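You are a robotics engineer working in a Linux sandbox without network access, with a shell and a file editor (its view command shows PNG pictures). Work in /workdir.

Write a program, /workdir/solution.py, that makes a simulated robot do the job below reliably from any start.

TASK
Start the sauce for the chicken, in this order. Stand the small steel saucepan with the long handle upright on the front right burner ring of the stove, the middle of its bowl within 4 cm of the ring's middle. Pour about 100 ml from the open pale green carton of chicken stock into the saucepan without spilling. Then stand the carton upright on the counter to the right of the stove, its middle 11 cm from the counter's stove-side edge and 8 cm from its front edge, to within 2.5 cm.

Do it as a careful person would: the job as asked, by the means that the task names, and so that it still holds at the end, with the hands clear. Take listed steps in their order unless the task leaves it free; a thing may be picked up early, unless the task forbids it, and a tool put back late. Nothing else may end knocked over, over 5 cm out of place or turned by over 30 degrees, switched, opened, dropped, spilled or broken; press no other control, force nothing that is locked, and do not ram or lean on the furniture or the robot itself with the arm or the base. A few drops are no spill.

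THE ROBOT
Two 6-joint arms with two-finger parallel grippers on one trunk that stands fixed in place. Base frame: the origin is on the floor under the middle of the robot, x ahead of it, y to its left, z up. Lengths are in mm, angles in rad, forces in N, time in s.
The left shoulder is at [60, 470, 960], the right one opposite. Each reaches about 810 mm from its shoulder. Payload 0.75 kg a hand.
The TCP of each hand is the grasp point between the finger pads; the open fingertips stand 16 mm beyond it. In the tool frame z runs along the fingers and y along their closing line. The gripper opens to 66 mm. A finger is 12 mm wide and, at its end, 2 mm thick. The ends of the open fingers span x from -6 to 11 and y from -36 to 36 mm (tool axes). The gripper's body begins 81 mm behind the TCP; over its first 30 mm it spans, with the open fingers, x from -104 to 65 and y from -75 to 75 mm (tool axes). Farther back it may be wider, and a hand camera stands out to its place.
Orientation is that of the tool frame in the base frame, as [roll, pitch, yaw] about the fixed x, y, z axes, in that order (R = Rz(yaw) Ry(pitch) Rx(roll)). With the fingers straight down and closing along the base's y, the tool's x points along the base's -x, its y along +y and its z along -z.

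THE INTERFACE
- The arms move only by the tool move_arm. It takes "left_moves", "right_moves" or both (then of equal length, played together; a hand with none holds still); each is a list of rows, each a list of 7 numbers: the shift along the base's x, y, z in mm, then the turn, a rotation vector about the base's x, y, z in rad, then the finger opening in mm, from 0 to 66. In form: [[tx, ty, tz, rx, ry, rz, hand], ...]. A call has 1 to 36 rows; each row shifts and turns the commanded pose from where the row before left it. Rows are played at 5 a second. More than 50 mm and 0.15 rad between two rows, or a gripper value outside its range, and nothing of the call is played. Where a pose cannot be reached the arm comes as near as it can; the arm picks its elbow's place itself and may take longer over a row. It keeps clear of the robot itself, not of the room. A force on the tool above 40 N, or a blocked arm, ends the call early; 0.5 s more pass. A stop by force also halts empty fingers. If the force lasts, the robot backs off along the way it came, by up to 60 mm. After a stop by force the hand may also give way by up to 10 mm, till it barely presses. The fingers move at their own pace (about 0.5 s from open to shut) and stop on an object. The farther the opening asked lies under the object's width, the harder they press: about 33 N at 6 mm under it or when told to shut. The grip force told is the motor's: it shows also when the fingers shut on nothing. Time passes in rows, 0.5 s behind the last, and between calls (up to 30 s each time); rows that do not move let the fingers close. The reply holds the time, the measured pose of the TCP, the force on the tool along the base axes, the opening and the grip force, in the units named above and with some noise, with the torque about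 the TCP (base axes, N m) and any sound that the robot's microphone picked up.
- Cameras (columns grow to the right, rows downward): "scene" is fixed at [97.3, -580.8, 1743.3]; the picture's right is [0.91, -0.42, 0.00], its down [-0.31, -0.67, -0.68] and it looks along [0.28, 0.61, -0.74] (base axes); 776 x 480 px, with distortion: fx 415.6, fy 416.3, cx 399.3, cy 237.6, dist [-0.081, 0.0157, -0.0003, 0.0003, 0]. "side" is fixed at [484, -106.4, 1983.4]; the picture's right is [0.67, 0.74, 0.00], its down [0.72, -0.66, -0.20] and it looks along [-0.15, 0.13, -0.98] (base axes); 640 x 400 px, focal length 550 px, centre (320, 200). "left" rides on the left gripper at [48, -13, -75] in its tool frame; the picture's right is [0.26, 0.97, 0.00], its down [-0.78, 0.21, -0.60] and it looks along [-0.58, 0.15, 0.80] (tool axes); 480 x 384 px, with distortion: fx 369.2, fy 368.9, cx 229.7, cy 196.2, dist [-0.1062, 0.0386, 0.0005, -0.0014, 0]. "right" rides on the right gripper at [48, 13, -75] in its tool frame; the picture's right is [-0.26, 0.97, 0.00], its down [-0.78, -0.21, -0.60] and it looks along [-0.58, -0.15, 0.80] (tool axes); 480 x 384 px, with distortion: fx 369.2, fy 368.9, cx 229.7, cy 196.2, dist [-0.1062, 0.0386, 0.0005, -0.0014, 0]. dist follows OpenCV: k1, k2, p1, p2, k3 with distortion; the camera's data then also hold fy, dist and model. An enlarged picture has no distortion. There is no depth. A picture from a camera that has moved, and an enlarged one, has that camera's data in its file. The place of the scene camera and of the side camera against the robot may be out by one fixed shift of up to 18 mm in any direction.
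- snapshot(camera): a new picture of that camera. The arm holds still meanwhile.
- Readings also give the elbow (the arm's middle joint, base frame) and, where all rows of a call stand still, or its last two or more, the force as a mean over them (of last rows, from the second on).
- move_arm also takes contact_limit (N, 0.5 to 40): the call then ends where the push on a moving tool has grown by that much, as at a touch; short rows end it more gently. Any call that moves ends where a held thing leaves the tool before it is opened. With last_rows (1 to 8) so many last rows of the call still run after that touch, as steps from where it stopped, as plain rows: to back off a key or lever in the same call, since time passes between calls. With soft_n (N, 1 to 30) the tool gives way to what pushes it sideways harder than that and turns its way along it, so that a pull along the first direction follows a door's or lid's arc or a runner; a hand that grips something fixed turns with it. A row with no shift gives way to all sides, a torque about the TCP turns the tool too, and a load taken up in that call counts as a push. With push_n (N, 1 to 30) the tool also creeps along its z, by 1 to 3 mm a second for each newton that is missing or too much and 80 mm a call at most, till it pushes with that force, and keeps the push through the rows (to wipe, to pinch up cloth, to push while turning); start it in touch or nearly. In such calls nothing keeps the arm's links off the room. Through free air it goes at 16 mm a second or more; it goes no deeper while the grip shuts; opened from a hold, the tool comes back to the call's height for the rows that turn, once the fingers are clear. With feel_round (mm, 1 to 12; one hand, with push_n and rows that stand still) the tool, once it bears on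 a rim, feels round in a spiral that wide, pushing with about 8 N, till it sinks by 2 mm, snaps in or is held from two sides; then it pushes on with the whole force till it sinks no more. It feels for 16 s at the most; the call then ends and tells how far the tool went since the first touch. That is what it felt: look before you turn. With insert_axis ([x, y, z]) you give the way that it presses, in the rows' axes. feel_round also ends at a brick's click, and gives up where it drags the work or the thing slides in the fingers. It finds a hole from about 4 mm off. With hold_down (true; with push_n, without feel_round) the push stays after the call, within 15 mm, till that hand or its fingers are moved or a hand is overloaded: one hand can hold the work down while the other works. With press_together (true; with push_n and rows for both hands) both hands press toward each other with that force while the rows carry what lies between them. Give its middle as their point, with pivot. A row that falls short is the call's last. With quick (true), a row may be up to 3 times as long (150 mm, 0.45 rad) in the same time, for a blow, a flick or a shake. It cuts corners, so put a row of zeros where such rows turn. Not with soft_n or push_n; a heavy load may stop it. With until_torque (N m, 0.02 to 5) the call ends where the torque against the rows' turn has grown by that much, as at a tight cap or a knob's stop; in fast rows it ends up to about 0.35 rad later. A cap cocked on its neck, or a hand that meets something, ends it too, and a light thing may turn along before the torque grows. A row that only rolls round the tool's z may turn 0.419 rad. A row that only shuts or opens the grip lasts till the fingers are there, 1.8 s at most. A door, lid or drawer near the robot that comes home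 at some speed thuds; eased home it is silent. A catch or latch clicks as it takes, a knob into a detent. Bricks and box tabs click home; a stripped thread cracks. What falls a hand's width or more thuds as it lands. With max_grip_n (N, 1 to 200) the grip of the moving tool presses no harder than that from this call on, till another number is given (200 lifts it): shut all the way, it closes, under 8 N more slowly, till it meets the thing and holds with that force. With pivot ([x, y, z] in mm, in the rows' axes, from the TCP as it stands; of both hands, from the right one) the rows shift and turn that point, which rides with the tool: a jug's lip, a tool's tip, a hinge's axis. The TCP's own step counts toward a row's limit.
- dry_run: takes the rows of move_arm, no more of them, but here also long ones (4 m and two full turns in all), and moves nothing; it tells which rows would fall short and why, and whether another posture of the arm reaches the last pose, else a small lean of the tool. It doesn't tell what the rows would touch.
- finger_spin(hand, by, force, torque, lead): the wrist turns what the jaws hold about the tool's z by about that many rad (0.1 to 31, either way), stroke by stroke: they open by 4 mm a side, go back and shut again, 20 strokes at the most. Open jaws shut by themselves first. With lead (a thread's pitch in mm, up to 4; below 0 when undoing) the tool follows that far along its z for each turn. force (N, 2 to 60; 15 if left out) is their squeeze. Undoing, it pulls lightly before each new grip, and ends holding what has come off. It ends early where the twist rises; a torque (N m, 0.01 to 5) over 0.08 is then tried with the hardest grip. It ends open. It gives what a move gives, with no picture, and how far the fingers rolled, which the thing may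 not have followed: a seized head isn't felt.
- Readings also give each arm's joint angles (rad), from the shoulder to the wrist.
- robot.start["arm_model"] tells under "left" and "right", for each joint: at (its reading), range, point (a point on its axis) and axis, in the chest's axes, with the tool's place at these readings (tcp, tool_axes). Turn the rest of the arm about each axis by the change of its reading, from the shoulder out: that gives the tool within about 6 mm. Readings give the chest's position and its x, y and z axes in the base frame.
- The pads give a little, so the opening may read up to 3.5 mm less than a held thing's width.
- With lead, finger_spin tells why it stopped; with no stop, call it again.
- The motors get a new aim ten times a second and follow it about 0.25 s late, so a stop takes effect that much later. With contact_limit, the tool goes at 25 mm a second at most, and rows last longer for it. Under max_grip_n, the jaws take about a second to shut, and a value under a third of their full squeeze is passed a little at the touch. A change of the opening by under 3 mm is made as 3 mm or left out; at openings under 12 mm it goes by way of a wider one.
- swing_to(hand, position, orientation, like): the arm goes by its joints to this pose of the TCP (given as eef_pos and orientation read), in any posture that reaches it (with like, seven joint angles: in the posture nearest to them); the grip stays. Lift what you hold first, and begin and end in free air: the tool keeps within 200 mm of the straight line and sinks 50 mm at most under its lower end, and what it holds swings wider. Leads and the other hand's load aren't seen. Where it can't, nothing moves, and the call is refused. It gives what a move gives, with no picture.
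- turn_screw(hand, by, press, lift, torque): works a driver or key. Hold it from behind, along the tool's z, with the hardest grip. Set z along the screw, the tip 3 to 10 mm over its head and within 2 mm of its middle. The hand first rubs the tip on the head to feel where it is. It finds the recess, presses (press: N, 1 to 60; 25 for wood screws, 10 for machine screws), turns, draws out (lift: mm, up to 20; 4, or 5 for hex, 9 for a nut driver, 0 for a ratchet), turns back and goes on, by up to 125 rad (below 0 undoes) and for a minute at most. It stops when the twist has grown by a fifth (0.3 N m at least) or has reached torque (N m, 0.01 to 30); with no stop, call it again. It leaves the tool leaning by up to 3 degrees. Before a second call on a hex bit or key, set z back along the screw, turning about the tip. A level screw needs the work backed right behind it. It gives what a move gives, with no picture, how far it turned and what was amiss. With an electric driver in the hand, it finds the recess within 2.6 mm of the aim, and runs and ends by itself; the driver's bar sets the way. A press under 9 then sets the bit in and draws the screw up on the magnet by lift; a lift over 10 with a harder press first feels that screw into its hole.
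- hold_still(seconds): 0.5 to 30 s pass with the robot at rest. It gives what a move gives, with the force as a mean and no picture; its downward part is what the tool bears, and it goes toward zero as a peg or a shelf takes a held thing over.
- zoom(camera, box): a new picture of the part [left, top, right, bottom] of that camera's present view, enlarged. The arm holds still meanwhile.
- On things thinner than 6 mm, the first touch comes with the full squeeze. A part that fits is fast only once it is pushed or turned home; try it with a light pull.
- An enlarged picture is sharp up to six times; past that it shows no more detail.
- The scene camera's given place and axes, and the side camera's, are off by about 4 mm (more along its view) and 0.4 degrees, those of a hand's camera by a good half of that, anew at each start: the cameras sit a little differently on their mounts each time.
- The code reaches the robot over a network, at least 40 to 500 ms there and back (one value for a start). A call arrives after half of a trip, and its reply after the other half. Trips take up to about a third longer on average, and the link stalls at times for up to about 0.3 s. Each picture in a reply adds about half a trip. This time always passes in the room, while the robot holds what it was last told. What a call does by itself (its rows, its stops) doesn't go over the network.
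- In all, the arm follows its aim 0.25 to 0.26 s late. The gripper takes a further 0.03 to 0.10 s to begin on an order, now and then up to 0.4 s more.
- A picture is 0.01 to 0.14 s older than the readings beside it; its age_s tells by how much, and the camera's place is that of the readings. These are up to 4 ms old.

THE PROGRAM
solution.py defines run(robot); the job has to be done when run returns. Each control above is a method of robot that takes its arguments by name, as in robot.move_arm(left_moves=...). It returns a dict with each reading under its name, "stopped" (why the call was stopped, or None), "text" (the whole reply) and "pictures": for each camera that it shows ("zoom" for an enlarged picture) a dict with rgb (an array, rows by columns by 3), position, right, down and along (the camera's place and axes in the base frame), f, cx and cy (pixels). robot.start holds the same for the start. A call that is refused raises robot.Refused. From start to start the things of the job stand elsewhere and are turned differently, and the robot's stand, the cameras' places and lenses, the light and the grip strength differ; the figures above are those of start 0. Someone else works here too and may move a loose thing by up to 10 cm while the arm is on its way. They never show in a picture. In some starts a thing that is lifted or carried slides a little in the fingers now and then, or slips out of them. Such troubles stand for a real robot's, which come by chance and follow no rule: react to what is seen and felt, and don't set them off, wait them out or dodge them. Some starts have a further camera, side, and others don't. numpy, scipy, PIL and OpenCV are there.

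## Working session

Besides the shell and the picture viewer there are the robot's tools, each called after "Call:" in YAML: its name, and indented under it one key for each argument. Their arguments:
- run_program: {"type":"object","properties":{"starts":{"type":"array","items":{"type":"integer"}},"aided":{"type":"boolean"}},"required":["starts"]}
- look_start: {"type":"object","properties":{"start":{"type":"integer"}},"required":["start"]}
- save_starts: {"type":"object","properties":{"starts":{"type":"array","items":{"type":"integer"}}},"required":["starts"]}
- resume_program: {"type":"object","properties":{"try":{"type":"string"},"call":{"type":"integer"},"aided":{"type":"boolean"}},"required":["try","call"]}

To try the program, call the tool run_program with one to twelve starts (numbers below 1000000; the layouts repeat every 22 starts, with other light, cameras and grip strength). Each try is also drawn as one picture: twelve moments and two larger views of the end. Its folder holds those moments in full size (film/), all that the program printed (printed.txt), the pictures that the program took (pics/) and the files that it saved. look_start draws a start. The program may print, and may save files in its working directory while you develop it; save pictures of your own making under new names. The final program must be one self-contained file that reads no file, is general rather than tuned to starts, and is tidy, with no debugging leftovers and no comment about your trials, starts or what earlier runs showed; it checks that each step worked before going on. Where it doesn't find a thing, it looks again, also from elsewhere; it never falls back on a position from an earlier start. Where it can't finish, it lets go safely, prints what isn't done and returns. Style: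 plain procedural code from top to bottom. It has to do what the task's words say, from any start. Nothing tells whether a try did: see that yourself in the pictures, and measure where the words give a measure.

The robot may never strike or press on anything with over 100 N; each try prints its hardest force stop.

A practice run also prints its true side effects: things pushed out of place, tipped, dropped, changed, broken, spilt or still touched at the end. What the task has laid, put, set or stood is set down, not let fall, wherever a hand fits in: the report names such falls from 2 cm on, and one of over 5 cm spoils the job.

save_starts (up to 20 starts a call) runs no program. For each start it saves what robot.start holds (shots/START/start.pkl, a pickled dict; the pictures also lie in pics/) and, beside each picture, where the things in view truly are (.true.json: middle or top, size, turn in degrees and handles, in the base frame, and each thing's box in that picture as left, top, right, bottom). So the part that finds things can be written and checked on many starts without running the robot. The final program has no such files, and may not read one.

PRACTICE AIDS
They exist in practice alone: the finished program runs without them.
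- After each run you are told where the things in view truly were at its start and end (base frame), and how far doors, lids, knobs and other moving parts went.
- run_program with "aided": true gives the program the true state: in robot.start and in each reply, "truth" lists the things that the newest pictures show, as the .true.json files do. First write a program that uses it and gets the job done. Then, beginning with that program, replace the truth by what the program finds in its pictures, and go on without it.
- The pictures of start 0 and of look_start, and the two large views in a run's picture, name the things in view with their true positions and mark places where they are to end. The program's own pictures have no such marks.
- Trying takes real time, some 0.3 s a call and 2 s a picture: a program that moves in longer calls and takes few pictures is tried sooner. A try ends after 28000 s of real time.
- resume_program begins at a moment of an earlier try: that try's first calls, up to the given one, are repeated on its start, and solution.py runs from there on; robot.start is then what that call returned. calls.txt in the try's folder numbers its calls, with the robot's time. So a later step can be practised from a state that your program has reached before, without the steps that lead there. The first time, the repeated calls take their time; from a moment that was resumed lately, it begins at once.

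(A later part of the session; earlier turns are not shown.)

```bash
cd /workdir; mkdir -p dev; cat > dev/summ.py <<'E'
import pickle, json, glob, numpy as np
for s in range(40):
    d=pickle.load(open(f'shots/{s}/start.pkl','rb'))
    T={}
    for f in glob.glob(f'shots/{s}/pics/*.true.json'):
        for t in json.load(open(f))['things']: T[t['name']]=t
    p=T['small saucepan'];b=T['front right burner'];c=T['stock carton'];k=T['kitchen counter'];cap=T.get('carton cap',{})
    print(s,'pan',p['centre'],p['size'],p['yaw'],p['handles'],'| B',b['top'],b['yaw'],'| C',c['centre'],c['size'],c['yaw'],'| K',k['centre'][:2],k['yaw'],'cap',cap.get('centre'))
print()
for s in range(40):
    d=pickle.load(open(f'shots/{s}/start.pkl','rb'))
    print(s,d['left_eef_pos'],d['right_eef_pos'],d['chest position'],{c:(np.round(p['position']).tolist(),p['f'],p['rgb'].shape[:2]) for c,p in d['pictures'].items() if c in('scene','side')}, d['pictures']['left']['f'])
E
python3 dev/summ.py
```

```text
0 pan [491.0, 181.0, 962.0] [320.0, 154.0, 99.0] -87.0 [[497.0, 82.0, 997.0]] | B [510.0, 100.0, 912.0] -90.0 | C [462.0, -131.0, 1002.0] [90.0, 58.0, 177.0] -90.0 | K [706.0, -1200.0] -90.0 cap [400.0, -50.0, 918.0]
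1 pan [508.0, 104.0, 962.0] [320.0, 154.0, 99.0] -91.0 [[507.0, 5.0, 997.0]] | B [610.0, 0.0, 912.0] -90.0 | C [562.0, -231.0, 1002.0] [90.0, 58.0, 177.0] -90.0 | K [806.0, -1300.0] -90.0 cap None
2 pan [499.0, 386.0, 962.0] [320.0, 154.0, 99.0] 87.0 [[504.0, 485.0, 997.0]] | B [510.0, 100.0, 912.0] -90.0 | C [462.0, -131.0, 1002.0] [90.0, 58.0, 177.0] -90.0 | K [706.0, -1200.0] -90.0 cap None
3 pan [457.0, 187.0, 962.0] [320.0, 154.0, 99.0] 93.0 [[452.0, 286.0, 997.0]] | B [510.0, -100.0, 912.0] -90.0 | C [462.0, -331.0, 1002.0] [90.0, 58.0, 177.0] -90.0 | K [706.0, -1400.0] -90.0 cap [400.0, -250.0, 918.0]
4 pan [463.0, 432.0, 962.0] [320.0, 154.0, 99.0] 92.0 [[458.0, 531.0, 997.0]] | B [510.0, 100.0, 912.0] -90.0 | C [462.0, -131.0, 1002.0] [90.0, 58.0, 177.0] -90.0 | K [706.0, -1200.0] -90.0 cap [400.0, -50.0, 918.0]
5 pan [482.0, 115.0, 962.0] [320.0, 154.0, 99.0] 85.0 [[490.0, 213.0, 997.0]] | B [510.0, -100.0, 912.0] -90.0 | C [462.0, -331.0, 1002.0] [90.0, 58.0, 177.0] -90.0 | K [706.0, -1400.0] -90.0 cap [400.0, -250.0, 918.0]
6 pan [424.0, 164.0, 962.0] [320.0, 154.0, 99.0] -88.0 [[427.0, 65.0, 997.0]] | B [510.0, 100.0, 912.0] -90.0 | C [462.0, -131.0, 1002.0] [90.0, 58.0, 177.0] -90.0 | K [706.0, -1200.0] -90.0 cap None
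7 pan [486.0, 185.0, 962.0] [320.0, 154.0, 99.0] -94.0 [[480.0, 86.0, 997.0]] | B [510.0, 100.0, 912.0] -90.0 | C [462.0, -131.0, 1002.0] [90.0, 58.0, 177.0] -90.0 | K [706.0, -1200.0] -90.0 cap None
8 pan [556.0, 348.0, 962.0] [320.0, 154.0, 99.0] 95.0 [[547.0, 446.0, 997.0]] | B [560.0, 150.0, 912.0] -90.0 | C [512.0, -81.0, 1002.0] [90.0, 58.0, 177.0] -90.0 | K [756.0, -1150.0] -90.0 cap [450.0, 0.0, 918.0]
9 pan [475.0, 192.0, 962.0] [320.0, 154.0, 99.0] -86.0 [[482.0, 93.0, 997.0]] | B [510.0, 50.0, 912.0] -90.0 | C [462.0, -181.0, 1002.0] [90.0, 58.0, 177.0] -90.0 | K [706.0, -1250.0] -90.0 cap None
10 pan [440.0, -170.0, 962.0] [320.0, 154.0, 99.0] -93.0 [[436.0, -269.0, 997.0]] | B [460.0, -350.0, 912.0] -90.0 | C [412.0, -581.0, 1002.0] [90.0, 58.0, 177.0] -90.0 | K [656.0, -1650.0] -90.0 cap [350.0, -500.0, 918.0]
11 pan [472.0, 323.0, 962.0] [320.0, 154.0, 99.0] 90.0 [[471.0, 422.0, 997.0]] | B [510.0, 100.0, 912.0] -90.0 | C [462.0, -131.0, 1002.0] [90.0, 58.0, 177.0] -90.0 | K [706.0, -1200.0] -90.0 cap None
12 pan [433.0, 375.0, 962.0] [320.0, 154.0, 99.0] 94.0 [[426.0, 474.0, 997.0]] | B [510.0, 100.0, 912.0] -90.0 | C [462.0, -131.0, 1002.0] [90.0, 58.0, 177.0] -90.0 | K [706.0, -1200.0] -90.0 cap [400.0, -50.0, 918.0]
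13 pan [523.0, 114.0, 962.0] [320.0, 154.0, 99.0] -91.0 [[521.0, 15.0, 997.0]] | B [560.0, -50.0, 912.0] -90.0 | C [512.0, -281.0, 1002.0] [90.0, 58.0, 177.0] -90.0 | K [756.0, -1350.0] -90.0 cap [450.0, -200.0, 918.0]
14 pan [478.0, 144.0, 962.0] [320.0, 154.0, 99.0] -94.0 [[471.0, 45.0, 997.0]] | B [560.0, -50.0, 912.0] -90.0 | C [512.0, -281.0, 1002.0] [90.0, 58.0, 177.0] -90.0 | K [756.0, -1350.0] -90.0 cap [450.0, -200.0, 918.0]
15 pan [556.0, 67.0, 962.0] [320.0, 154.0, 99.0] 85.0 [[565.0, 165.0, 997.0]] | B [560.0, -150.0, 912.0] -90.0 | C [512.0, -381.0, 1002.0] [90.0, 58.0, 177.0] -90.0 | K [756.0, -1450.0] -90.0 cap [450.0, -300.0, 918.0]
16 pan [454.0, 339.0, 962.0] [320.0, 154.0, 99.0] 176.0 [[355.0, 345.0, 997.0]] | B [510.0, 100.0, 912.0] -90.0 | C [462.0, -131.0, 1002.0] [90.0, 58.0, 177.0] -90.0 | K [706.0, -1200.0] -90.0 cap [400.0, -50.0, 918.0]
17 pan [551.0, 297.0, 962.0] [320.0, 154.0, 99.0] 95.0 [[543.0, 395.0, 997.0]] | B [560.0, 50.0, 912.0] -90.0 | C [512.0, -181.0, 1002.0] [90.0, 58.0, 177.0] -90.0 | K [756.0, -1250.0] -90.0 cap None
18 pan [483.0, 333.0, 962.0] [320.0, 154.0, 99.0] 89.0 [[485.0, 432.0, 997.0]] | B [560.0, 150.0, 912.0] -90.0 | C [512.0, -81.0, 1002.0] [90.0, 58.0, 177.0] -90.0 | K [756.0, -1150.0] -90.0 cap [450.0, 0.0, 918.0]
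19 pan [527.0, 237.0, 962.0] [320.0, 154.0, 99.0] -86.0 [[534.0, 138.0, 997.0]] | B [510.0, 100.0, 912.0] -90.0 | C [462.0, -131.0, 1002.0] [90.0, 58.0, 177.0] -90.0 | K [706.0, -1200.0] -90.0 cap None
20 pan [417.0, 316.0, 962.0] [320.0, 154.0, 99.0] 89.0 [[419.0, 415.0, 997.0]] | B [510.0, 100.0, 912.0] -90.0 | C [462.0, -131.0, 1002.0] [90.0, 58.0, 177.0] -90.0 | K [706.0, -1200.0] -90.0 cap [400.0, -50.0, 918.0]
21 pan [413.0, 332.0, 962.0] [320.0, 154.0, 99.0] 88.0 [[417.0, 431.0, 997.0]] | B [510.0, 100.0, 912.0] -90.0 | C [462.0, -131.0, 1002.0] [90.0, 58.0, 177.0] -90.0 | K [706.0, -1200.0] -90.0 cap [400.0, -50.0, 918.0]
22 pan [491.0, 181.0, 962.0] [320.0, 154.0, 99.0] -87.0 [[497.0, 82.0, 997.0]] | B [510.0, 100.0, 912.0] -90.0 | C [462.0, -131.0, 1002.0] [90.0, 58.0, 177.0] -90.0 | K [706.0, -1200.0] -90.0 cap None
23 pan [508.0, 104.0, 962.0] [320.0, 154.0, 99.0] -91.0 [[507.0, 5.0, 997.0]] | B [610.0, 0.0, 912.0] -90.0 | C [562.0, -231.0, 1002.0] [90.0, 58.0, 177.0] -90.0 | K [806.0, -1300.0] -90.0 cap [500.0, -150.0, 918.0]
24 pan [499.0, 386.0, 962.0] [320.0, 154.0, 99.0] 87.0 [[504.0, 485.0, 997.0]] | B [510.0, 100.0, 912.0] -90.0 | C [462.0, -131.0, 1002.0] [90.0, 58.0, 177.0] -90.0 | K [706.0, -1200.0] -90.0 cap None
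25 pan [457.0, 187.0, 962.0] [320.0, 154.0, 99.0] 93.0 [[452.0, 286.0, 997.0]] | B [510.0, -100.0, 912.0] -90.0 | C [462.0, -331.0, 1002.0] [90.0, 58.0, 177.0] -90.0 | K [706.0, -1400.0] -90.0 cap [400.0, -250.0, 918.0]
26 pan [463.0, 432.0, 962.0] [320.0, 154.0, 99.0] 92.0 [[458.0, 531.0, 997.0]] | B [510.0, 100.0, 912.0] -90.0 | C [462.0, -131.0, 1002.0] [90.0, 58.0, 177.0] -90.0 | K [706.0, -1200.0] -90.0 cap [400.0, -50.0, 918.0]
27 pan [482.0, 115.0, 962.0] [320.0, 154.0, 99.0] 85.0 [[490.0, 213.0, 997.0]] | B [510.0, -100.0, 912.0] -90.0 | C [462.0, -331.0, 1002.0] [90.0, 58.0, 177.0] -90.0 | K [706.0, -1400.0] -90.0 cap [400.0, -250.0, 918.0]
28 pan [424.0, 164.0, 962.0] [320.0, 154.0, 99.0] -88.0 [[427.0, 65.0, 997.0]] | B [510.0, 100.0, 912.0] -90.0 | C [462.0, -131.0, 1002.0] [90.0, 58.0, 177.0] -90.0 | K [706.0, -1200.0] -90.0 cap [400.0, -50.0, 918.0]
29 pan [486.0, 185.0, 962.0] [320.0, 154.0, 99.0] -94.0 [[480.0, 86.0, 997.0]] | B [510.0, 100.0, 912.0] -90.0 | C [462.0, -131.0, 1002.0] [90.0, 58.0, 177.0] -90.0 | K [706.0, -1200.0] -90.0 cap None
30 pan [556.0, 348.0, 962.0] [320.0, 154.0, 99.0] 95.0 [[547.0, 446.0, 997.0]] | B [560.0, 150.0, 912.0] -90.0 | C [512.0, -81.0, 1002.0] [90.0, 58.0, 177.0] -90.0 | K [756.0, -1150.0] -90.0 cap [450.0, 0.0, 918.0]
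31 pan [475.0, 192.0, 962.0] [320.0, 154.0, 99.0] -86.0 [[482.0, 93.0, 997.0]] | B [510.0, 50.0, 912.0] -90.0 | C [462.0, -181.0, 1002.0] [90.0, 58.0, 177.0] -90.0 | K [706.0, -1250.0] -90.0 cap None
32 pan [440.0, -170.0, 962.0] [320.0, 154.0, 99.0] -93.0 [[436.0, -269.0, 997.0]] | B [460.0, -350.0, 912.0] -90.0 | C [412.0, -581.0, 1002.0] [90.0, 58.0, 177.0] -90.0 | K [656.0, -1650.0] -90.0 cap [350.0, -500.0, 918.0]
33 pan [472.0, 323.0, 962.0] [320.0, 154.0, 99.0] 90.0 [[471.0, 422.0, 997.0]] | B [510.0, 100.0, 912.0] -90.0 | C [462.0, -131.0, 1002.0] [90.0, 58.0, 177.0] -90.0 | K [706.0, -1200.0] -90.0 cap [400.0, -50.0, 918.0]
34 pan [433.0, 375.0, 962.0] [320.0, 154.0, 99.0] 94.0 [[426.0, 474.0, 997.0]] | B [510.0, 100.0, 912.0] -90.0 | C [462.0, -131.0, 1002.0] [90.0, 58.0, 177.0] -90.0 | K [706.0, -1200.0] -90.0 cap None
35 pan [523.0, 114.0, 962.0] [320.0, 154.0, 99.0] -91.0 [[521.0, 15.0, 997.0]] | B [560.0, -50.0, 912.0] -90.0 | C [512.0, -281.0, 1002.0] [90.0, 58.0, 177.0] -90.0 | K [756.0, -1350.0] -90.0 cap [450.0, -200.0, 918.0]
36 pan [478.0, 144.0, 962.0] [320.0, 154.0, 99.0] -94.0 [[471.0, 45.0, 997.0]] | B [560.0, -50.0, 912.0] -90.0 | C [512.0, -281.0, 1002.0] [90.0, 58.0, 177.0] -90.0 | K [756.0, -1350.0] -90.0 cap [450.0, -200.0, 918.0]
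37 pan [556.0, 67.0, 962.0] [320.0, 154.0, 99.0] 85.0 [[565.0, 165.0, 997.0]] | B [560.0, -150.0, 912.0] -90.0 | C [512.0, -381.0, 1002.0] [90.0, 58.0, 177.0] -90.0 | K [756.0, -1450.0] -90.0 cap [450.0, -300.0, 918.0]
38 pan [454.0, 339.0, 962.0] [320.0, 154.0, 99.0] 176.0 [[355.0, 345.0, 997.0]] | B [510.0, 100.0, 912.0] -90.0 | C [462.0, -131.0, 1002.0] [90.0, 58.0, 177.0] -90.0 | K [706.0, -1200.0] -90.0 cap [400.0, -50.0, 918.0]
39 pan [551.0, 297.0, 962.0] [320.0, 154.0, 99.0] 95.0 [[543.0, 395.0, 997.0]] | B [560.0, 50.0, 912.0] -90.0 | C [512.0, -181.0, 1002.0] [90.0, 58.0, 177.0] -90.0 | K [756.0, -1250.0] -90.0 cap None

0 [297.2, 193.7, 1210.2] [300.7, -470.6, 1158.3] [0.1, 0.1, 960.0] {'scene': ([97.0, -581.0, 1743.0], 415.6, (480, 776)), 'side': ([484.0, -106.0, 1983.0], 549.5, (400, 640))} 369.2
1 [300.7, 469.9, 1157.8] [300.7, -470.2, 1158.4] [-0.1, 0.1, 960.0] {'scene': ([185.0, -452.0, 1897.0], 581.2, (480, 776)), 'side': ([391.0, 321.0, 2010.0], 436.7, (400, 640))} 369.2
2 [300.3, 470.0, 1157.6] [300.4, -470.5, 1158.6] [-0.2, -0.1, 960.1] {'scene': ([92.0, -598.0, 1772.0], 422.0, (480, 776)), 'side': ([422.0, -58.0, 2082.0], 548.5, (400, 640))} 369.2
3 [300.4, 470.4, 1157.6] [301.0, -187.9, 1210.2] [0.0, 0.1, 960.0] {'scene': ([404.0, -694.0, 1707.0], 508.5, (480, 776)), 'side': ([309.0, -171.0, 2030.0], 428.9, (400, 640))} 369.2
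4 [275.7, 223.1, 1210.6] [300.6, -470.2, 1158.7] [-0.0, -0.1, 960.1] {'scene': ([174.0, -536.0, 1869.0], 564.9, (480, 776)), 'side': ([118.0, 52.0, 2067.0], 491.8, (400, 640))} 369.2
5 [300.7, 469.6, 1158.5] [276.8, -221.2, 1210.7] [-0.0, 0.1, 960.1] {'scene': ([437.0, -665.0, 1742.0], 496.8, (480, 776)), 'side': ([394.0, -56.0, 2053.0], 510.6, (400, 640))} 369.2
6 [299.9, 470.3, 1158.4] [300.6, -470.3, 1158.1] [0.1, 0.0, 959.9] {'scene': ([220.0, 518.0, 1858.0], 482.2, (480, 776)), 'side': ([389.0, -104.0, 2034.0], 492.5, (400, 640))} 369.2
7 [300.6, 470.2, 1158.5] [300.4, -469.8, 1158.0] [-0.0, 0.0, 960.0] {'scene': ([270.0, -510.0, 1879.0], 603.2, (480, 776)), 'side': ([416.0, 240.0, 2013.0], 422.6, (400, 640))} 369.2
8 [296.8, 194.1, 1209.5] [300.5, -469.8, 1158.7] [-0.0, 0.1, 960.0] {'scene': ([298.0, -568.0, 1859.0], 612.5, (480, 776)), 'side': ([484.0, -42.0, 2077.0], 549.5, (400, 640))} 369.2
9 [300.3, 469.5, 1158.1] [300.5, -469.8, 1158.6] [-0.1, 0.1, 960.0] {'scene': ([386.0, 630.0, 1791.0], 529.0, (480, 776)), 'side': ([298.0, -278.0, 1995.0], 411.5, (400, 640))} 369.2
10 [300.2, 469.7, 1158.1] [247.3, -338.1, 1211.5] [0.3, -0.1, 960.0] {'scene': ([381.0, -1627.0, 2055.0], 612.5, (480, 776)), 'side': ([458.0, -475.0, 2095.0], 419.6, (400, 640))} 369.2
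11 [300.9, 469.9, 1158.3] [300.8, -470.1, 1157.9] [-0.1, -0.0, 960.1] {'scene': ([416.0, 748.0, 1682.0], 416.5, (480, 776)), 'side': ([93.0, 76.0, 2002.0], 549.5, (400, 640))} 369.2
12 [297.6, 193.4, 1209.8] [300.5, -469.8, 1158.2] [0.0, -0.0, 960.0] {'scene': ([167.0, -472.0, 1906.0], 560.1, (480, 776)), 'side': ([470.0, 177.0, 2073.0], 451.4, (400, 640))} 369.2
13 [300.5, 469.8, 1158.0] [292.1, -201.0, 1210.8] [0.0, -0.1, 960.0] {'scene': ([481.0, -674.0, 1666.0], 509.5, (480, 776)), 'side': ([535.0, -426.0, 2288.0], 549.5, (400, 640))} 369.2
14 [300.5, 469.9, 1157.8] [300.6, -470.1, 1158.9] [-0.2, 0.1, 960.0] {'scene': ([-79.0, -478.0, 1722.0], 612.5, (480, 776)), 'side': ([446.0, -185.0, 2039.0], 381.1, (400, 640))} 369.2
15 [300.7, 470.3, 1157.8] [265.4, -235.3, 1211.1] [0.1, -0.1, 959.8] {'scene': ([353.0, -754.0, 2179.0], 602.2, (480, 776)), 'side': ([177.0, 120.0, 2030.0], 468.7, (400, 640))} 369.2
16 [279.7, 217.9, 1210.4] [300.6, -470.0, 1157.9] [-0.0, 0.1, 959.9] {'scene': ([283.0, -711.0, 1714.0], 612.5, (480, 776)), 'side': ([472.0, -202.0, 2021.0], 520.9, (400, 640))} 369.2
17 [300.3, 469.9, 1158.2] [300.4, -469.7, 1157.8] [0.1, -0.1, 960.0] {'scene': ([87.0, -604.0, 1736.0], 440.8, (480, 776)), 'side': ([587.0, -130.0, 2038.0], 549.5, (400, 640))} 369.2
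18 [248.8, 149.6, 1209.7] [300.9, -470.3, 1158.3] [0.2, -0.1, 960.1] {'scene': ([144.0, -589.0, 1785.0], 612.5, (480, 776)), 'side': ([539.0, -80.0, 2062.0], 549.5, (400, 640))} 369.2
19 [300.4, 469.9, 1158.4] [300.5, -470.4, 1158.4] [-0.0, -0.1, 960.0] {'scene': ([227.0, 602.0, 1798.0], 559.4, (480, 776)), 'side': ([482.0, -18.0, 2042.0], 549.5, (400, 640))} 369.2
20 [250.7, 146.4, 1208.5] [300.6, -469.7, 1158.9] [0.1, 0.1, 959.9] {'scene': ([307.0, 762.0, 1651.0], 417.1, (480, 776)), 'side': ([520.0, -66.0, 2044.0], 549.5, (400, 640))} 369.2
21 [297.7, 192.0, 1210.5] [300.5, -469.9, 1158.5] [0.0, -0.1, 960.0] {'scene': ([307.0, 745.0, 1703.0], 410.4, (480, 776)), 'side': ([528.0, -194.0, 2032.0], 533.7, (400, 640))} 369.2
22 [300.6, 469.9, 1157.9] [300.7, -470.6, 1158.2] [-0.0, 0.2, 960.0] {'scene': ([259.0, 581.0, 1822.0], 482.4, (480, 776)), 'side': ([530.0, -120.0, 2027.0], 549.5, (400, 640))} 369.2
23 [300.6, 469.9, 1157.9] [300.8, -470.5, 1158.5] [0.0, 0.0, 960.1] {'scene': ([431.0, 698.0, 1758.0], 534.0, (480, 776)), 'side': ([531.0, -130.0, 2061.0], 422.1, (400, 640))} 369.2
24 [300.4, 469.8, 1157.6] [300.4, -470.5, 1158.4] [-0.1, 0.0, 960.0] {'scene': ([407.0, -606.0, 1836.0], 612.5, (480, 776)), 'side': ([283.0, -22.0, 2078.0], 385.5, (400, 640))} 369.2
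25 [300.5, 470.7, 1157.4] [308.0, -283.8, 1210.7] [-0.1, -0.2, 960.0] {'scene': ([210.0, 555.0, 1868.0], 496.3, (480, 776)), 'side': ([479.0, -302.0, 1992.0], 398.2, (400, 640))} 369.2
26 [249.2, 148.9, 1209.3] [300.6, -470.3, 1159.0] [0.1, 0.0, 960.0] {'scene': ([395.0, 649.0, 1914.0], 380.4, (480, 776)), 'side': ([492.0, -225.0, 2061.0], 519.2, (400, 640))} 369.2
27 [300.8, 469.7, 1158.4] [303.0, -289.6, 1211.0] [-0.1, 0.2, 960.0] {'scene': ([443.0, -524.0, 1871.0], 447.6, (480, 776)), 'side': ([392.0, 348.0, 2000.0], 388.3, (400, 640))} 369.2
28 [296.3, 194.5, 1210.4] [300.4, -470.0, 1158.5] [0.1, -0.0, 959.9] {'scene': ([55.0, -609.0, 1694.0], 450.0, (480, 776)), 'side': ([459.0, -71.0, 1979.0], 485.4, (400, 640))} 369.2
29 [300.5, 470.1, 1157.9] [300.2, -469.6, 1158.1] [0.0, 0.0, 959.8] {'scene': ([202.0, 490.0, 1877.0], 489.0, (480, 776)), 'side': ([529.0, -88.0, 2032.0], 549.5, (400, 640))} 369.2
30 [285.5, 210.2, 1209.6] [300.4, -469.8, 1158.6] [0.2, -0.0, 960.1] {'scene': ([348.0, 799.0, 1663.0], 428.3, (480, 776)), 'side': ([568.0, -46.0, 2070.0], 549.5, (400, 640))} 369.2
31 [300.3, 469.4, 1158.3] [300.5, -470.0, 1158.3] [0.1, -0.1, 960.0] {'scene': ([193.0, -724.0, 1647.0], 612.5, (480, 776)), 'side': ([379.0, -124.0, 2036.0], 434.4, (400, 640))} 369.2
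32 [299.9, 469.6, 1157.4] [230.8, -349.1, 1211.5] [-0.1, 0.1, 959.9] {'scene': ([294.0, -912.0, 2251.0], 527.9, (480, 776)), 'side': ([-16.0, 34.0, 2084.0], 458.5, (400, 640))} 369.2
33 [249.7, 147.9, 1209.6] [300.8, -470.4, 1158.1] [0.1, 0.1, 960.0] {'scene': ([-23.0, -636.0, 1647.0], 508.2, (480, 776)), 'side': ([515.0, -94.0, 2044.0], 549.5, (400, 640))} 369.2
34 [300.3, 469.6, 1158.2] [300.6, -469.8, 1158.3] [-0.0, 0.1, 960.1] {'scene': ([-119.0, 468.0, 1805.0], 500.5, (480, 776)), 'side': ([464.0, -228.0, 2047.0], 527.3, (400, 640))} 369.2
35 [300.5, 469.7, 1157.8] [293.0, -199.1, 1210.7] [0.1, -0.0, 960.0] {'scene': ([264.0, -676.0, 1630.0], 540.1, (480, 776)), 'side': ([545.0, -217.0, 1990.0], 449.7, (400, 640))} 369.2
36 [300.6, 469.8, 1157.6] [297.7, -193.2, 1210.5] [-0.1, -0.0, 960.0] {'scene': ([115.0, 647.0, 1735.0], 426.4, (480, 776)), 'side': ([562.0, -216.0, 1991.0], 429.5, (400, 640))} 369.2
37 [300.1, 470.1, 1157.8] [279.0, -219.0, 1210.9] [0.1, 0.1, 960.1] {'scene': ([346.0, -776.0, 1656.0], 549.8, (480, 776)), 'side': ([519.0, -270.0, 2036.0], 549.5, (400, 640))} 369.2
38 [282.5, 214.4, 1210.3] [300.7, -469.9, 1157.9] [-0.1, -0.0, 960.0] {'scene': ([212.0, 532.0, 1828.0], 416.3, (480, 776)), 'side': ([440.0, -196.0, 2024.0], 519.5, (400, 640))} 369.2
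39 [300.1, 469.9, 1158.2] [300.2, -469.8, 1157.9] [-0.1, 0.0, 960.1] {'scene': ([243.0, 490.0, 1888.0], 505.8, (480, 776)), 'side': ([544.0, -143.0, 2042.0], 549.5, (400, 640))} 369.2
```

```bash
cd /workdir; cat > dev/mont.py <<'E'
import sys, cv2, numpy as np
def mont(files, out, cols, scale=1.0, labels=None):
    ims=[cv2.imread(f) if isinstance(f,str) else f for f in files]
    h=max(i.shape[0] for i in ims); w=max(i.shape[1] for i in ims)
    rows=(len(ims)+cols-1)//cols
    M=np.zeros((rows*h,cols*w,3),np.uint8)
    for k,i in enumerate(ims):
        i=i.copy()
        if labels: cv2.putText(i,str(labels[k]),(5,22),0,0.7,(0,255,255),2)
        M[k//cols*h:k//cols*h+i.shape[0],k%cols*w:k%cols*w+i.shape[1]]=i
    if scale!=1: M=cv2.resize(M,None,fx=scale,fy=scale,interpolation=cv2.INTER_AREA if scale<1 else cv2.INTER_CUBIC)
    cv2.imwrite(out,M)
if __name__=='__main__':
    mont(sys.argv[4:],sys.argv[1],int(sys.argv[2]),float(sys.argv[3]),[f.split('/')[-1][:-4] for f in sys.argv[4:]])
E
python3 -c "
import sys; sys.path.insert(0,'dev')
from mont import mont
mont([f'shots/{s}/pics/000_scene.png' for s in range(0,6)],'dev/m1.png',2,1,list(range(0,6)))
mont([f'shots/{s}/pics/000_scene.png' for s in range(6,12)],'dev/m2.png',2,1,list(range(6,12)))
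"
```

```text
(no output)
```

View /workdir/dev/m1.png

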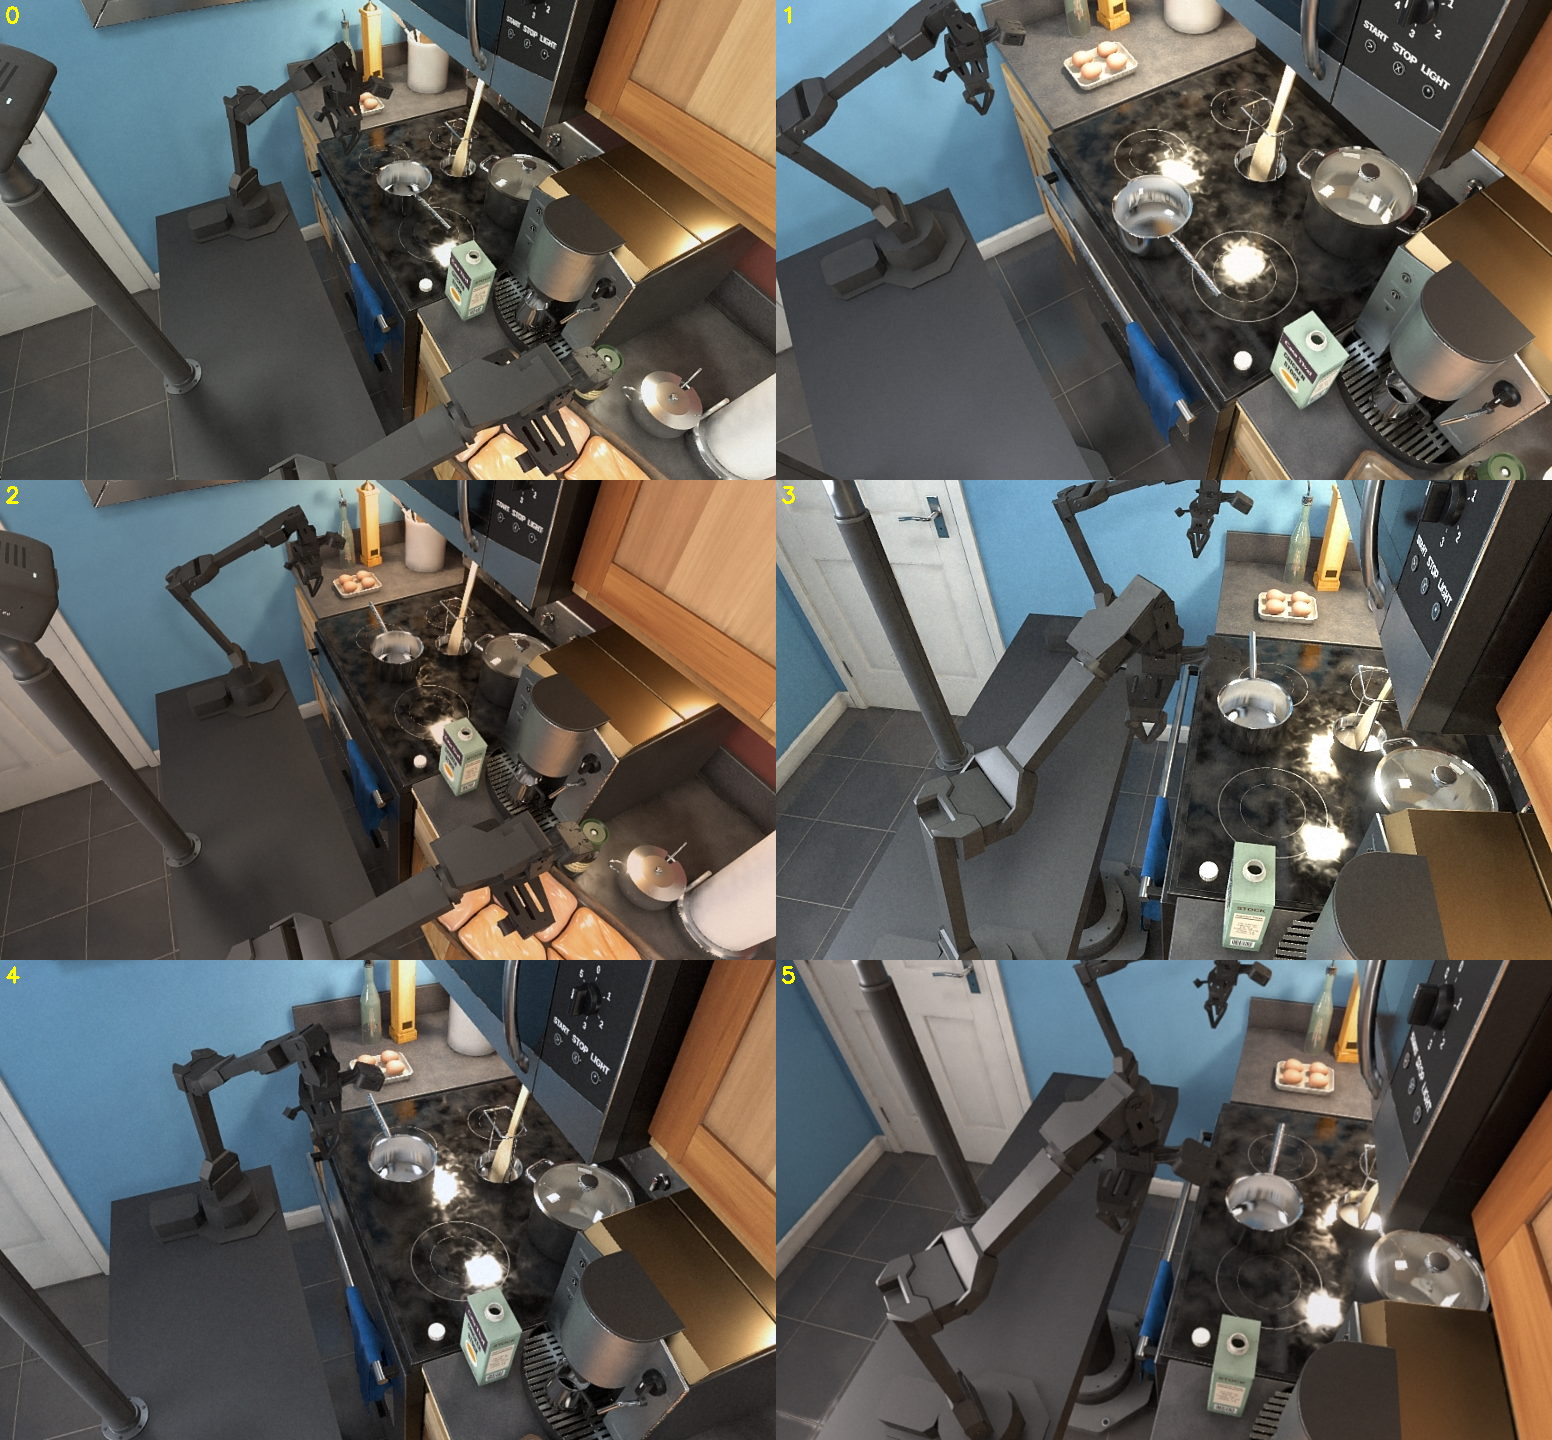

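View /workdir/dev/m2.png

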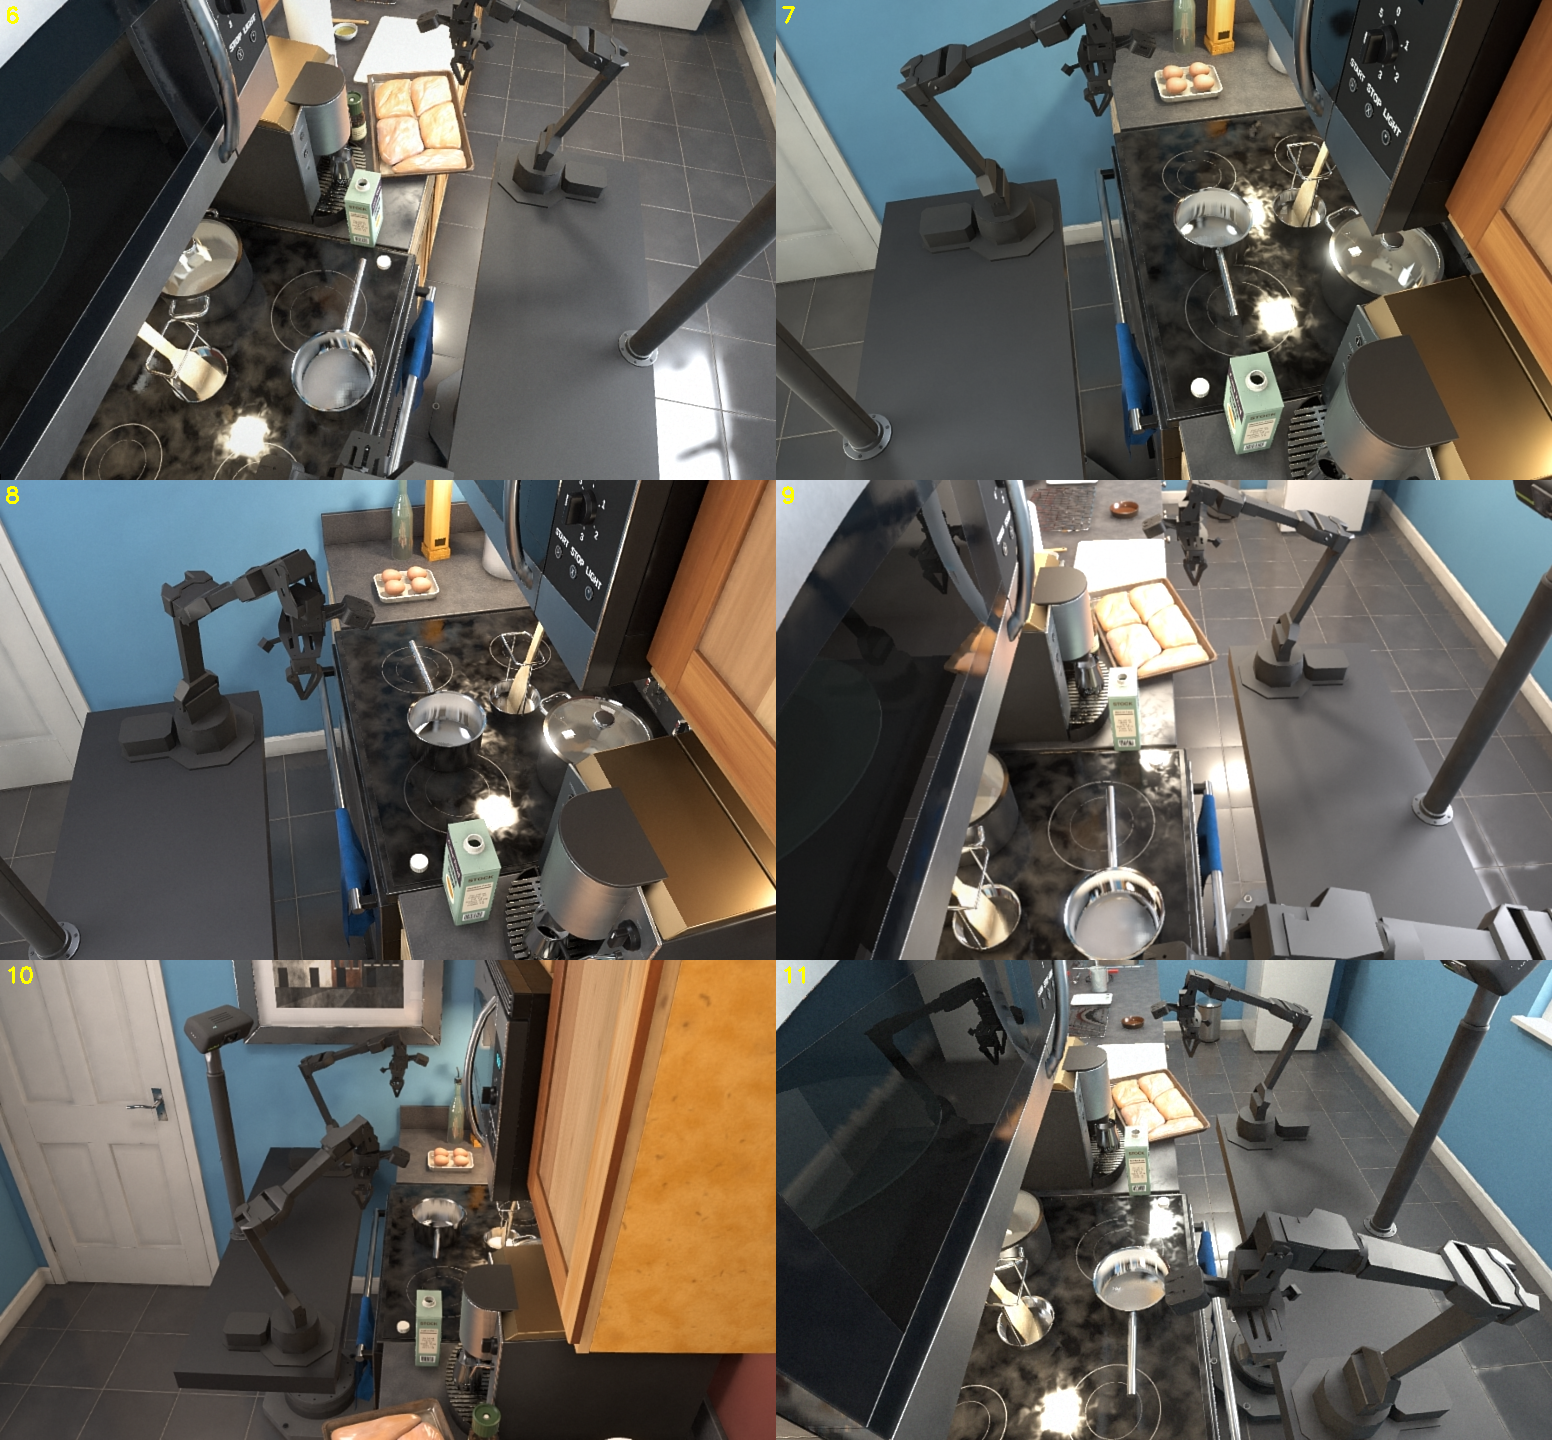

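```bash
cd /workdir; cat > dev/base.py <<'E'
import pickle, time
import numpy as np, cv2
from scipy.spatial.transform import Rotation as Rot
np.set_printoptions(precision=3, suppress=True, linewidth=200)

LOG=[]
def rec(tag, r):
    LOG.append((tag, r)); return r
def dump():
    pickle.dump(LOG, open('log.pkl','wb'))
def pose(r, h):
    return np.array(r[h+'_eef_pos'],float), Rot.from_euler('xyz', r[h+'_orientation']).as_matrix()
def frame(z, y):
    z=np.array(z,float); z/=np.linalg.norm(z); y=np.array(y,float); y-=z*(y@z); y/=np.linalg.norm(y)
    return np.column_stack([np.cross(y,z),y,z])
def rows_to(p0,R0,p1,R1,g,step=25,turn=0.1):
    d=p1-p0; w=Rot.from_matrix(R1@R0.T).as_rotvec()
    n=int(max(1,np.ceil(np.linalg.norm(d)/step),np.ceil(np.linalg.norm(w)/turn)))
    return [list(d/n)+list(w/n)+[g]]*n
def tr(r,name):
    return [t for t in r['truth'] if t['name']==name][0]
E
cat > dev/e1.py <<'E'
def run(robot):
    r=rec('start',robot.start)
    print([k for k in r], r['truth'][:2])
    print([m for m in dir(robot) if not m.startswith('_')])
    z=rec('z1',robot.zoom(camera='scene',box=[430,170,660,380])); print(z['text']); print({k:v for k,v in z['pictures']['zoom'].items() if k!='rgb'}, z['pictures']['zoom']['rgb'].shape)
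    z=rec('z2',robot.zoom(camera='scene',box=[360,140,480,250]))
    z=rec('z3',robot.zoom(camera='side',box=[370,130,520,290]))
    p,R=pose(r,'right')
    r=rec('still',robot.move_arm(right_moves=[[0,0,0,0,0,0,66]]*3)); print(r['text'], list(r['pictures']))
    r=rec('still',robot.move_arm(right_moves=[[0,0,0,0,0,0,66]]*3)); print(r['right_eef_pos'])
    a=np.radians(45)
    p1=np.array([380,-260,1200.]); R1=frame([0,np.cos(a),-np.sin(a)],[-1,0,0])
    print(robot.dry_run(right_moves=rows_to(p,R,p1,R1,66))['text'])
    r=rec('m1',robot.move_arm(right_moves=rows_to(p,R,p1,R1,66))); print(r['text'], list(r['pictures']))
    print(pose(r,'right')[0]-p1, Rot.from_matrix(pose(r,'right')[1]@R1.T).as_rotvec())
    for i in range(2):
        r=rec('still',robot.move_arm(right_moves=[[0,0,0,0,0,0,66]]*3)); print(r['right_eef_pos'], r['t'])
    s=rec('s',robot.snapshot(camera='right')); print(s['text'], [k for k in s])
    s=rec('s',robot.snapshot(camera='scene'))
    r=rec('h',robot.hold_still(seconds=1)); print(r['text'])
    dump()
E
cat dev/base.py dev/e1.py > solution.py
```

```text
(no output)
```

Call:
run_program:
  starts: [0]
  aided: true

```text
start 0: the program ran to its end; ended at 14 s after 12 calls; force stops 0; side effects: none; picture: runs/003_start0/film.png
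truly, at the start (base frame, mm): small saucepan middle [491.0, 181.0, 962.0], turned -87.0 degrees; front right burner top [510.0, 100.0, 912.0], turned -90.0 degrees; stock carton middle [462.0, -131.0, 1002.0], turned -90.0 degrees; kitchen counter middle [706.0, -1200.0, 949.0], turned -90.0 degrees; chicken breast middle [346.0, -514.0, 935.0]; chicken breast middle [342.0, -383.0, 929.0]; baking sheet middle [419.0, -524.0, 932.0], turned -72.0 degrees; chicken breast middle [455.0, -445.0, 935.0]; grinder head middle [573.0, -427.0, 1051.0], turned to 0.0 degrees (shut 0.0, open 360.0); hot water knob middle [579.0, -348.0, 1173.0], turned to 0.0 degrees (shut 0.0, open 90.0); chicken breast middle [406.0, -657.0, 938.0]; chicken breast middle [501.0, -599.0, 936.0]; pepper grinder middle [573.0, -427.0, 975.0], turned -38.0 degrees; steel milk jug middle [552.0, -266.0, 998.0], turned -85.0 degrees; carton cap middle [400.0, -50.0, 918.0], turned -90.0 degrees; drip grid middle [567.0, -249.0, 955.0], turned -90.0 degrees
truly, at the end (base frame, mm): small saucepan middle [491.0, 181.0, 962.0], turned -87.0 degrees; front right burner top [510.0, 100.0, 912.0], turned -90.0 degrees; stock carton middle [462.0, -131.0, 1002.0], turned -90.0 degrees; kitchen counter middle [706.0, -1200.0, 949.0], turned -90.0 degrees; hot water knob middle [579.0, -348.0, 1173.0], turned to 0.0 degrees (shut 0.0, open 90.0); espresso power button middle [589.0, -149.0, 1182.0], slid to -0.0 (shut 0.0, open 2.0); coffee button middle [589.0, -149.0, 1132.0], slid to -0.0 (shut 0.0, open 2.0); steel milk jug middle [552.0, -266.0, 998.0], turned -85.0 degrees; grinder head middle [573.0, -427.0, 1051.0], turned to 0.0 degrees (shut 0.0, open 360.0); chicken breast middle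 [342.0, -383.0, 929.0]; drip grid middle [567.0, -249.0, 955.0], turned -90.0 degrees; chicken breast middle [455.0, -445.0, 935.0]; drip tray middle [567.0, -249.0, 934.0], turned -90.0 degrees; pepper grinder middle [573.0, -427.0, 975.0], turned -38.0 degrees; carton cap middle [400.0, -50.0, 918.0], turned -90.0 degrees; chicken breast middle [346.0, -514.0, 935.0]
truly, parts that move: grinder head turns from 0 (shut) to 360 (open) degrees: 0 at the start, 0 to 0 on the way, 0 at the end; hot water knob turns from 0 (shut) to 90 (open) degrees: 0 at the start, 0 to 0 on the way, 0 at the end; espresso power button slides from 0 (shut) to 2 (open) mm: -0 at the start, -0 to -0 on the way, -0 at the end; coffee button slides from 0 (shut) to 2 (open) mm: -0 at the start, -0 to -0 on the way, -0 at the end
e: [3.0, -4.4, 6.4]
left_mean force: [3.48, -4.13, 6.79]
left_torque: [0.21, 0.14, 0.03]
left_gripper_width: 66.1
left_grasp_force: 0.0
left_joint angles: [0.862, 0.197, 0.0, 0.782, 0.0, 2.173, 0.86]
left_elbow: [136.0, 381.2, 1241.9]
right_eef_pos: [300.7, -470.3, 1158.2]
right_orientation: [3.141, -0.007, -3.14]
right_wrist_force: [0.5, 1.2, 1.5]
right_mean force: [0.77, 0.82, 0.68]
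right_torque: [-0.09, -0.03, -0.05]
right_gripper_width: 66.1
right_grasp_force: 0.0
right_joint angles: [-0.002, -0.335, 0.0, 1.583, 0.0, 1.901, -0.003]
right_elbow: [17.0, -470.1, 1262.9]
right joints allow a turn about the tool's z of: [2.967, -2.967]
chest position: [0.1, 0.1, 960.0]
chest axes: [[1.0, 0.0, 0.0], [0.0, 1.0, 0.0], [0.0, 0.0, 1.0]] []
[300.7, -470.4, 1158.2]
every row is in reach
t: 8.5
left_eef_pos: [297.3, 193.5, 1209.8]
left_orientation: [3.133, -0.007, -3.142]
left_wrist_force: [1.8, -2.2, 4.8]
left_torque: [0.14, 0.09, 0.0]
left_gripper_width: 66.1
left_grasp_force: 0.0
left_joint angles: [0.862, 0.197, 0.0, 0.784, 0.0, 2.173, 0.86]
left_elbow: [136.0, 381.2, 1241.9]
right_eef_pos: [380.1, -261.6, 1197.3]
right_orientation: [3.126, 0.782, -1.586]
right_wrist_force: [-8.3, -2.0, -5.9]
right_torque: [-0.11, -0.15, -0.16]
right_gripper_width: 66.1
right_grasp_force: 0.1
right_joint angles: [0.208, -0.073, 0.0, 1.389, 0.763, 1.611, -1.236]
right_elbow: [96.9, -462.0, 1264.0]
right joints allow a turn about the tool's z of: [4.189, -1.745]
chest position: [0.1, 0.1, 960.0]
chest axes: [[1.0, 0.0, 0.0], [0.0, 1.0, 0.0], [0.0, 0.0, 1.0]] []
[ 0.1 -1.6 -2.7] [-0.003  0.011 -0.004]
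[379.9, -261.1, 1197.8] 9.8
[380.0, -261.1, 1197.8] 11.2
taken ['stopped', 'text', 'taken', 'truth', 'pictures']
t: 13.7
left_eef_pos: [297.3, 193.5, 1209.7]
left_orientation: [3.133, -0.007, -3.142]
left_wrist_force: [1.3, -1.7, 2.5]
left_mean force: [1.64, -1.67, 2.57]
left_torque: [0.1, 0.05, 0.05]
left_gripper_width: 66.1
left_grasp_force: 0.1
left_joint angles: [0.862, 0.197, 0.0, 0.784, 0.0, 2.171, 0.86]
left_elbow: [136.0, 381.0, 1242.8]
right_eef_pos: [380.2, -260.9, 1197.6]
right_orientation: [3.126, 0.787, -1.587]
right_wrist_force: [-4.7, -0.4, -1.9]
right_mean force: [-4.45, -1.07, -1.6]
right_torque: [-0.12, -0.03, -0.06]
right_gripper_width: 66.1
right_grasp_force: 0.1
right_joint angles: [0.208, -0.072, 0.0, 1.389, 0.766, 1.611, -1.236]
right_elbow: [97.0, -461.9, 1262.9]
chest position: [0.1, 0.1, 960.0]
chest axes: [[1.0, 0.0, 0.0], [0.0, 1.0, 0.0], [0.0, 0.0, 1.0]]
```

```bash
cd /workdir; ls runs/003_start0 runs/003_start0/pics; cat runs/003_start0/calls.txt | cut -c1-200; head -c 2500 runs/003_start0/printed.txt; cd runs/003_start0/pics; python3 /workdir/dev/mont.py /workdir/dev/m1.png 3 1 $(ls *.png | grep -v 000_)
```

```text
runs/003_start0:
calls.txt
film
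film.png
log.pkl
pics
printed.txt
solution.py

runs/003_start0/pics:
000_left.json
000_left.png
000_right.json
000_right.png
000_scene.json
000_scene.png
000_side.json
000_side.png
001_zoom.json
001_zoom.png
002_zoom.json
002_zoom.png
003_zoom.json
003_zoom.png
011_right.json
011_right.png
012_scene.json
012_scene.png
1 0.2 s zoom
2 0.6 s zoom
3 0.9 s zoom
4 2.4 s move_arm
5 3.8 s move_arm
6 4.0 s dry_run
7 8.5 s move_arm
8 9.8 s move_arm
9 11.2 s move_arm
10 11.4 s snapshot
11 11.8 s snapshot
12 13.7 s hold_still
['stopped', 'text', 't', 'left_eef_pos', 'left_orientation', 'left_wrist_force', 'left_torque', 'left_gripper_width', 'left_grasp_force', 'left_joint angles', 'left_elbow', 'right_eef_pos', 'right_orientation', 'right_wrist_force', 'right_torque', 'right_gripper_width', 'right_grasp_force', 'right_joint angles', 'right_elbow', 'chest position', 'chest axes', 'truth', 'pictures', 'arm_model'] [{'name': 'small saucepan', 'centre': [491.0, 181.0, 962.0], 'size': [320.0, 154.0, 99.0], 'yaw': -87.0, 'tilt': 0, 'foot_top_z': [912.0, 1011.0], 'handles': [[497.0, 82.0, 997.0]]}, {'name': 'front right burner', 'top': [510.0, 100.0, 912.0], 'size': [210.0, 210.0], 'yaw': -90.0}]
['Refused', 'start']
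2.21 times; it has an f, cx and cy of its own
{'position': array([  97.3, -580.8, 1743.3]), 'right': array([ 0.909, -0.418,  0.   ]), 'down': array([-0.308, -0.67 , -0.675]), 'along': array([ 0.282,  0.614, -0.737]), 'f': 917.7, 'cx': 54.3, 'cy': 153.9, 'age_s': 0.125} (481, 776, 3)
t: 2.4
left_eef_pos: [297.3, 193.6, 1210.0]
left_orientation: [3.133, -0.005, 3.142]
left_wrist_force: [3.0, -4.4, 6.4]
left_mean force: [3.48, -4.13, 6.79]
left_torque: [0.21, 0.14, 0.03]
left_gripper_width: 66.1
left_grasp_force: 0.0
left_joint angles: [0.862, 0.197, 0.0, 0.782, 0.0, 2.173, 0.86]
left_elbow: [136.0, 381.2, 1241.9]
right_eef_pos: [300.7, -470.3, 1158.2]
right_orientation: [3.141, -0.007, -3.14]
right_wrist_force: [0.5, 1.2, 1.5]
right_mean force: [0.77, 0.82, 0.68]
right_torque: [-0.09, -0.03, -0.05]
right_gripper_width: 66.1
right_grasp_force: 0.0
right_joint angles: [-0.002, -0.335, 0.0, 1.583, 0.0, 1.901, -0.003]
right_elbow: [17.0, -470.1, 1262.9]
right joints allow a turn about the tool's z of: [2.967, -2.967]
chest position: [0.1, 0.1, 960.0]
chest axes: [[1.0, 0.0, 0.0], [0.0, 1.0, 0.0], [0.0, 0.0, 1.0]] []
[300.7, -470.4, 1158.2]
every row is in reach
t: 8.5
left_eef_pos: [297.3, 193.5, 1209.8]
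left_orientation: [3.133, -0.007, -3.142]
left_wrist_force: [1.8, -2.2, 4.8]
left_torque: [0.14, 0.09, 0.0]
left_gripper_width: 66.1
left_grasp_force: 0.0
left_joint angles: [0.862, 0.197, 0.0, 0.784, 0.0, 2.173, 0.86]
left_elbow: [136.0, 381.2, 1241.9]
right_eef_pos: [380.1, -261.6, 1197.3]
right_orientation: [3.126, 0.782, -1.586]
right_wrist_force: [-8.3, -2.0, -5.9]
right_torque: [-0.11, -0.15, -0.16]
right_gripper_width: 66.1
right_grasp_force: 0.1
right_joint angles: [0.208, -0.073, 0.0, 1.389, 0.763, 1.611, -1.236]
right_elbow: [96.9, -462.0, 1264.0]
right joints allow 
```

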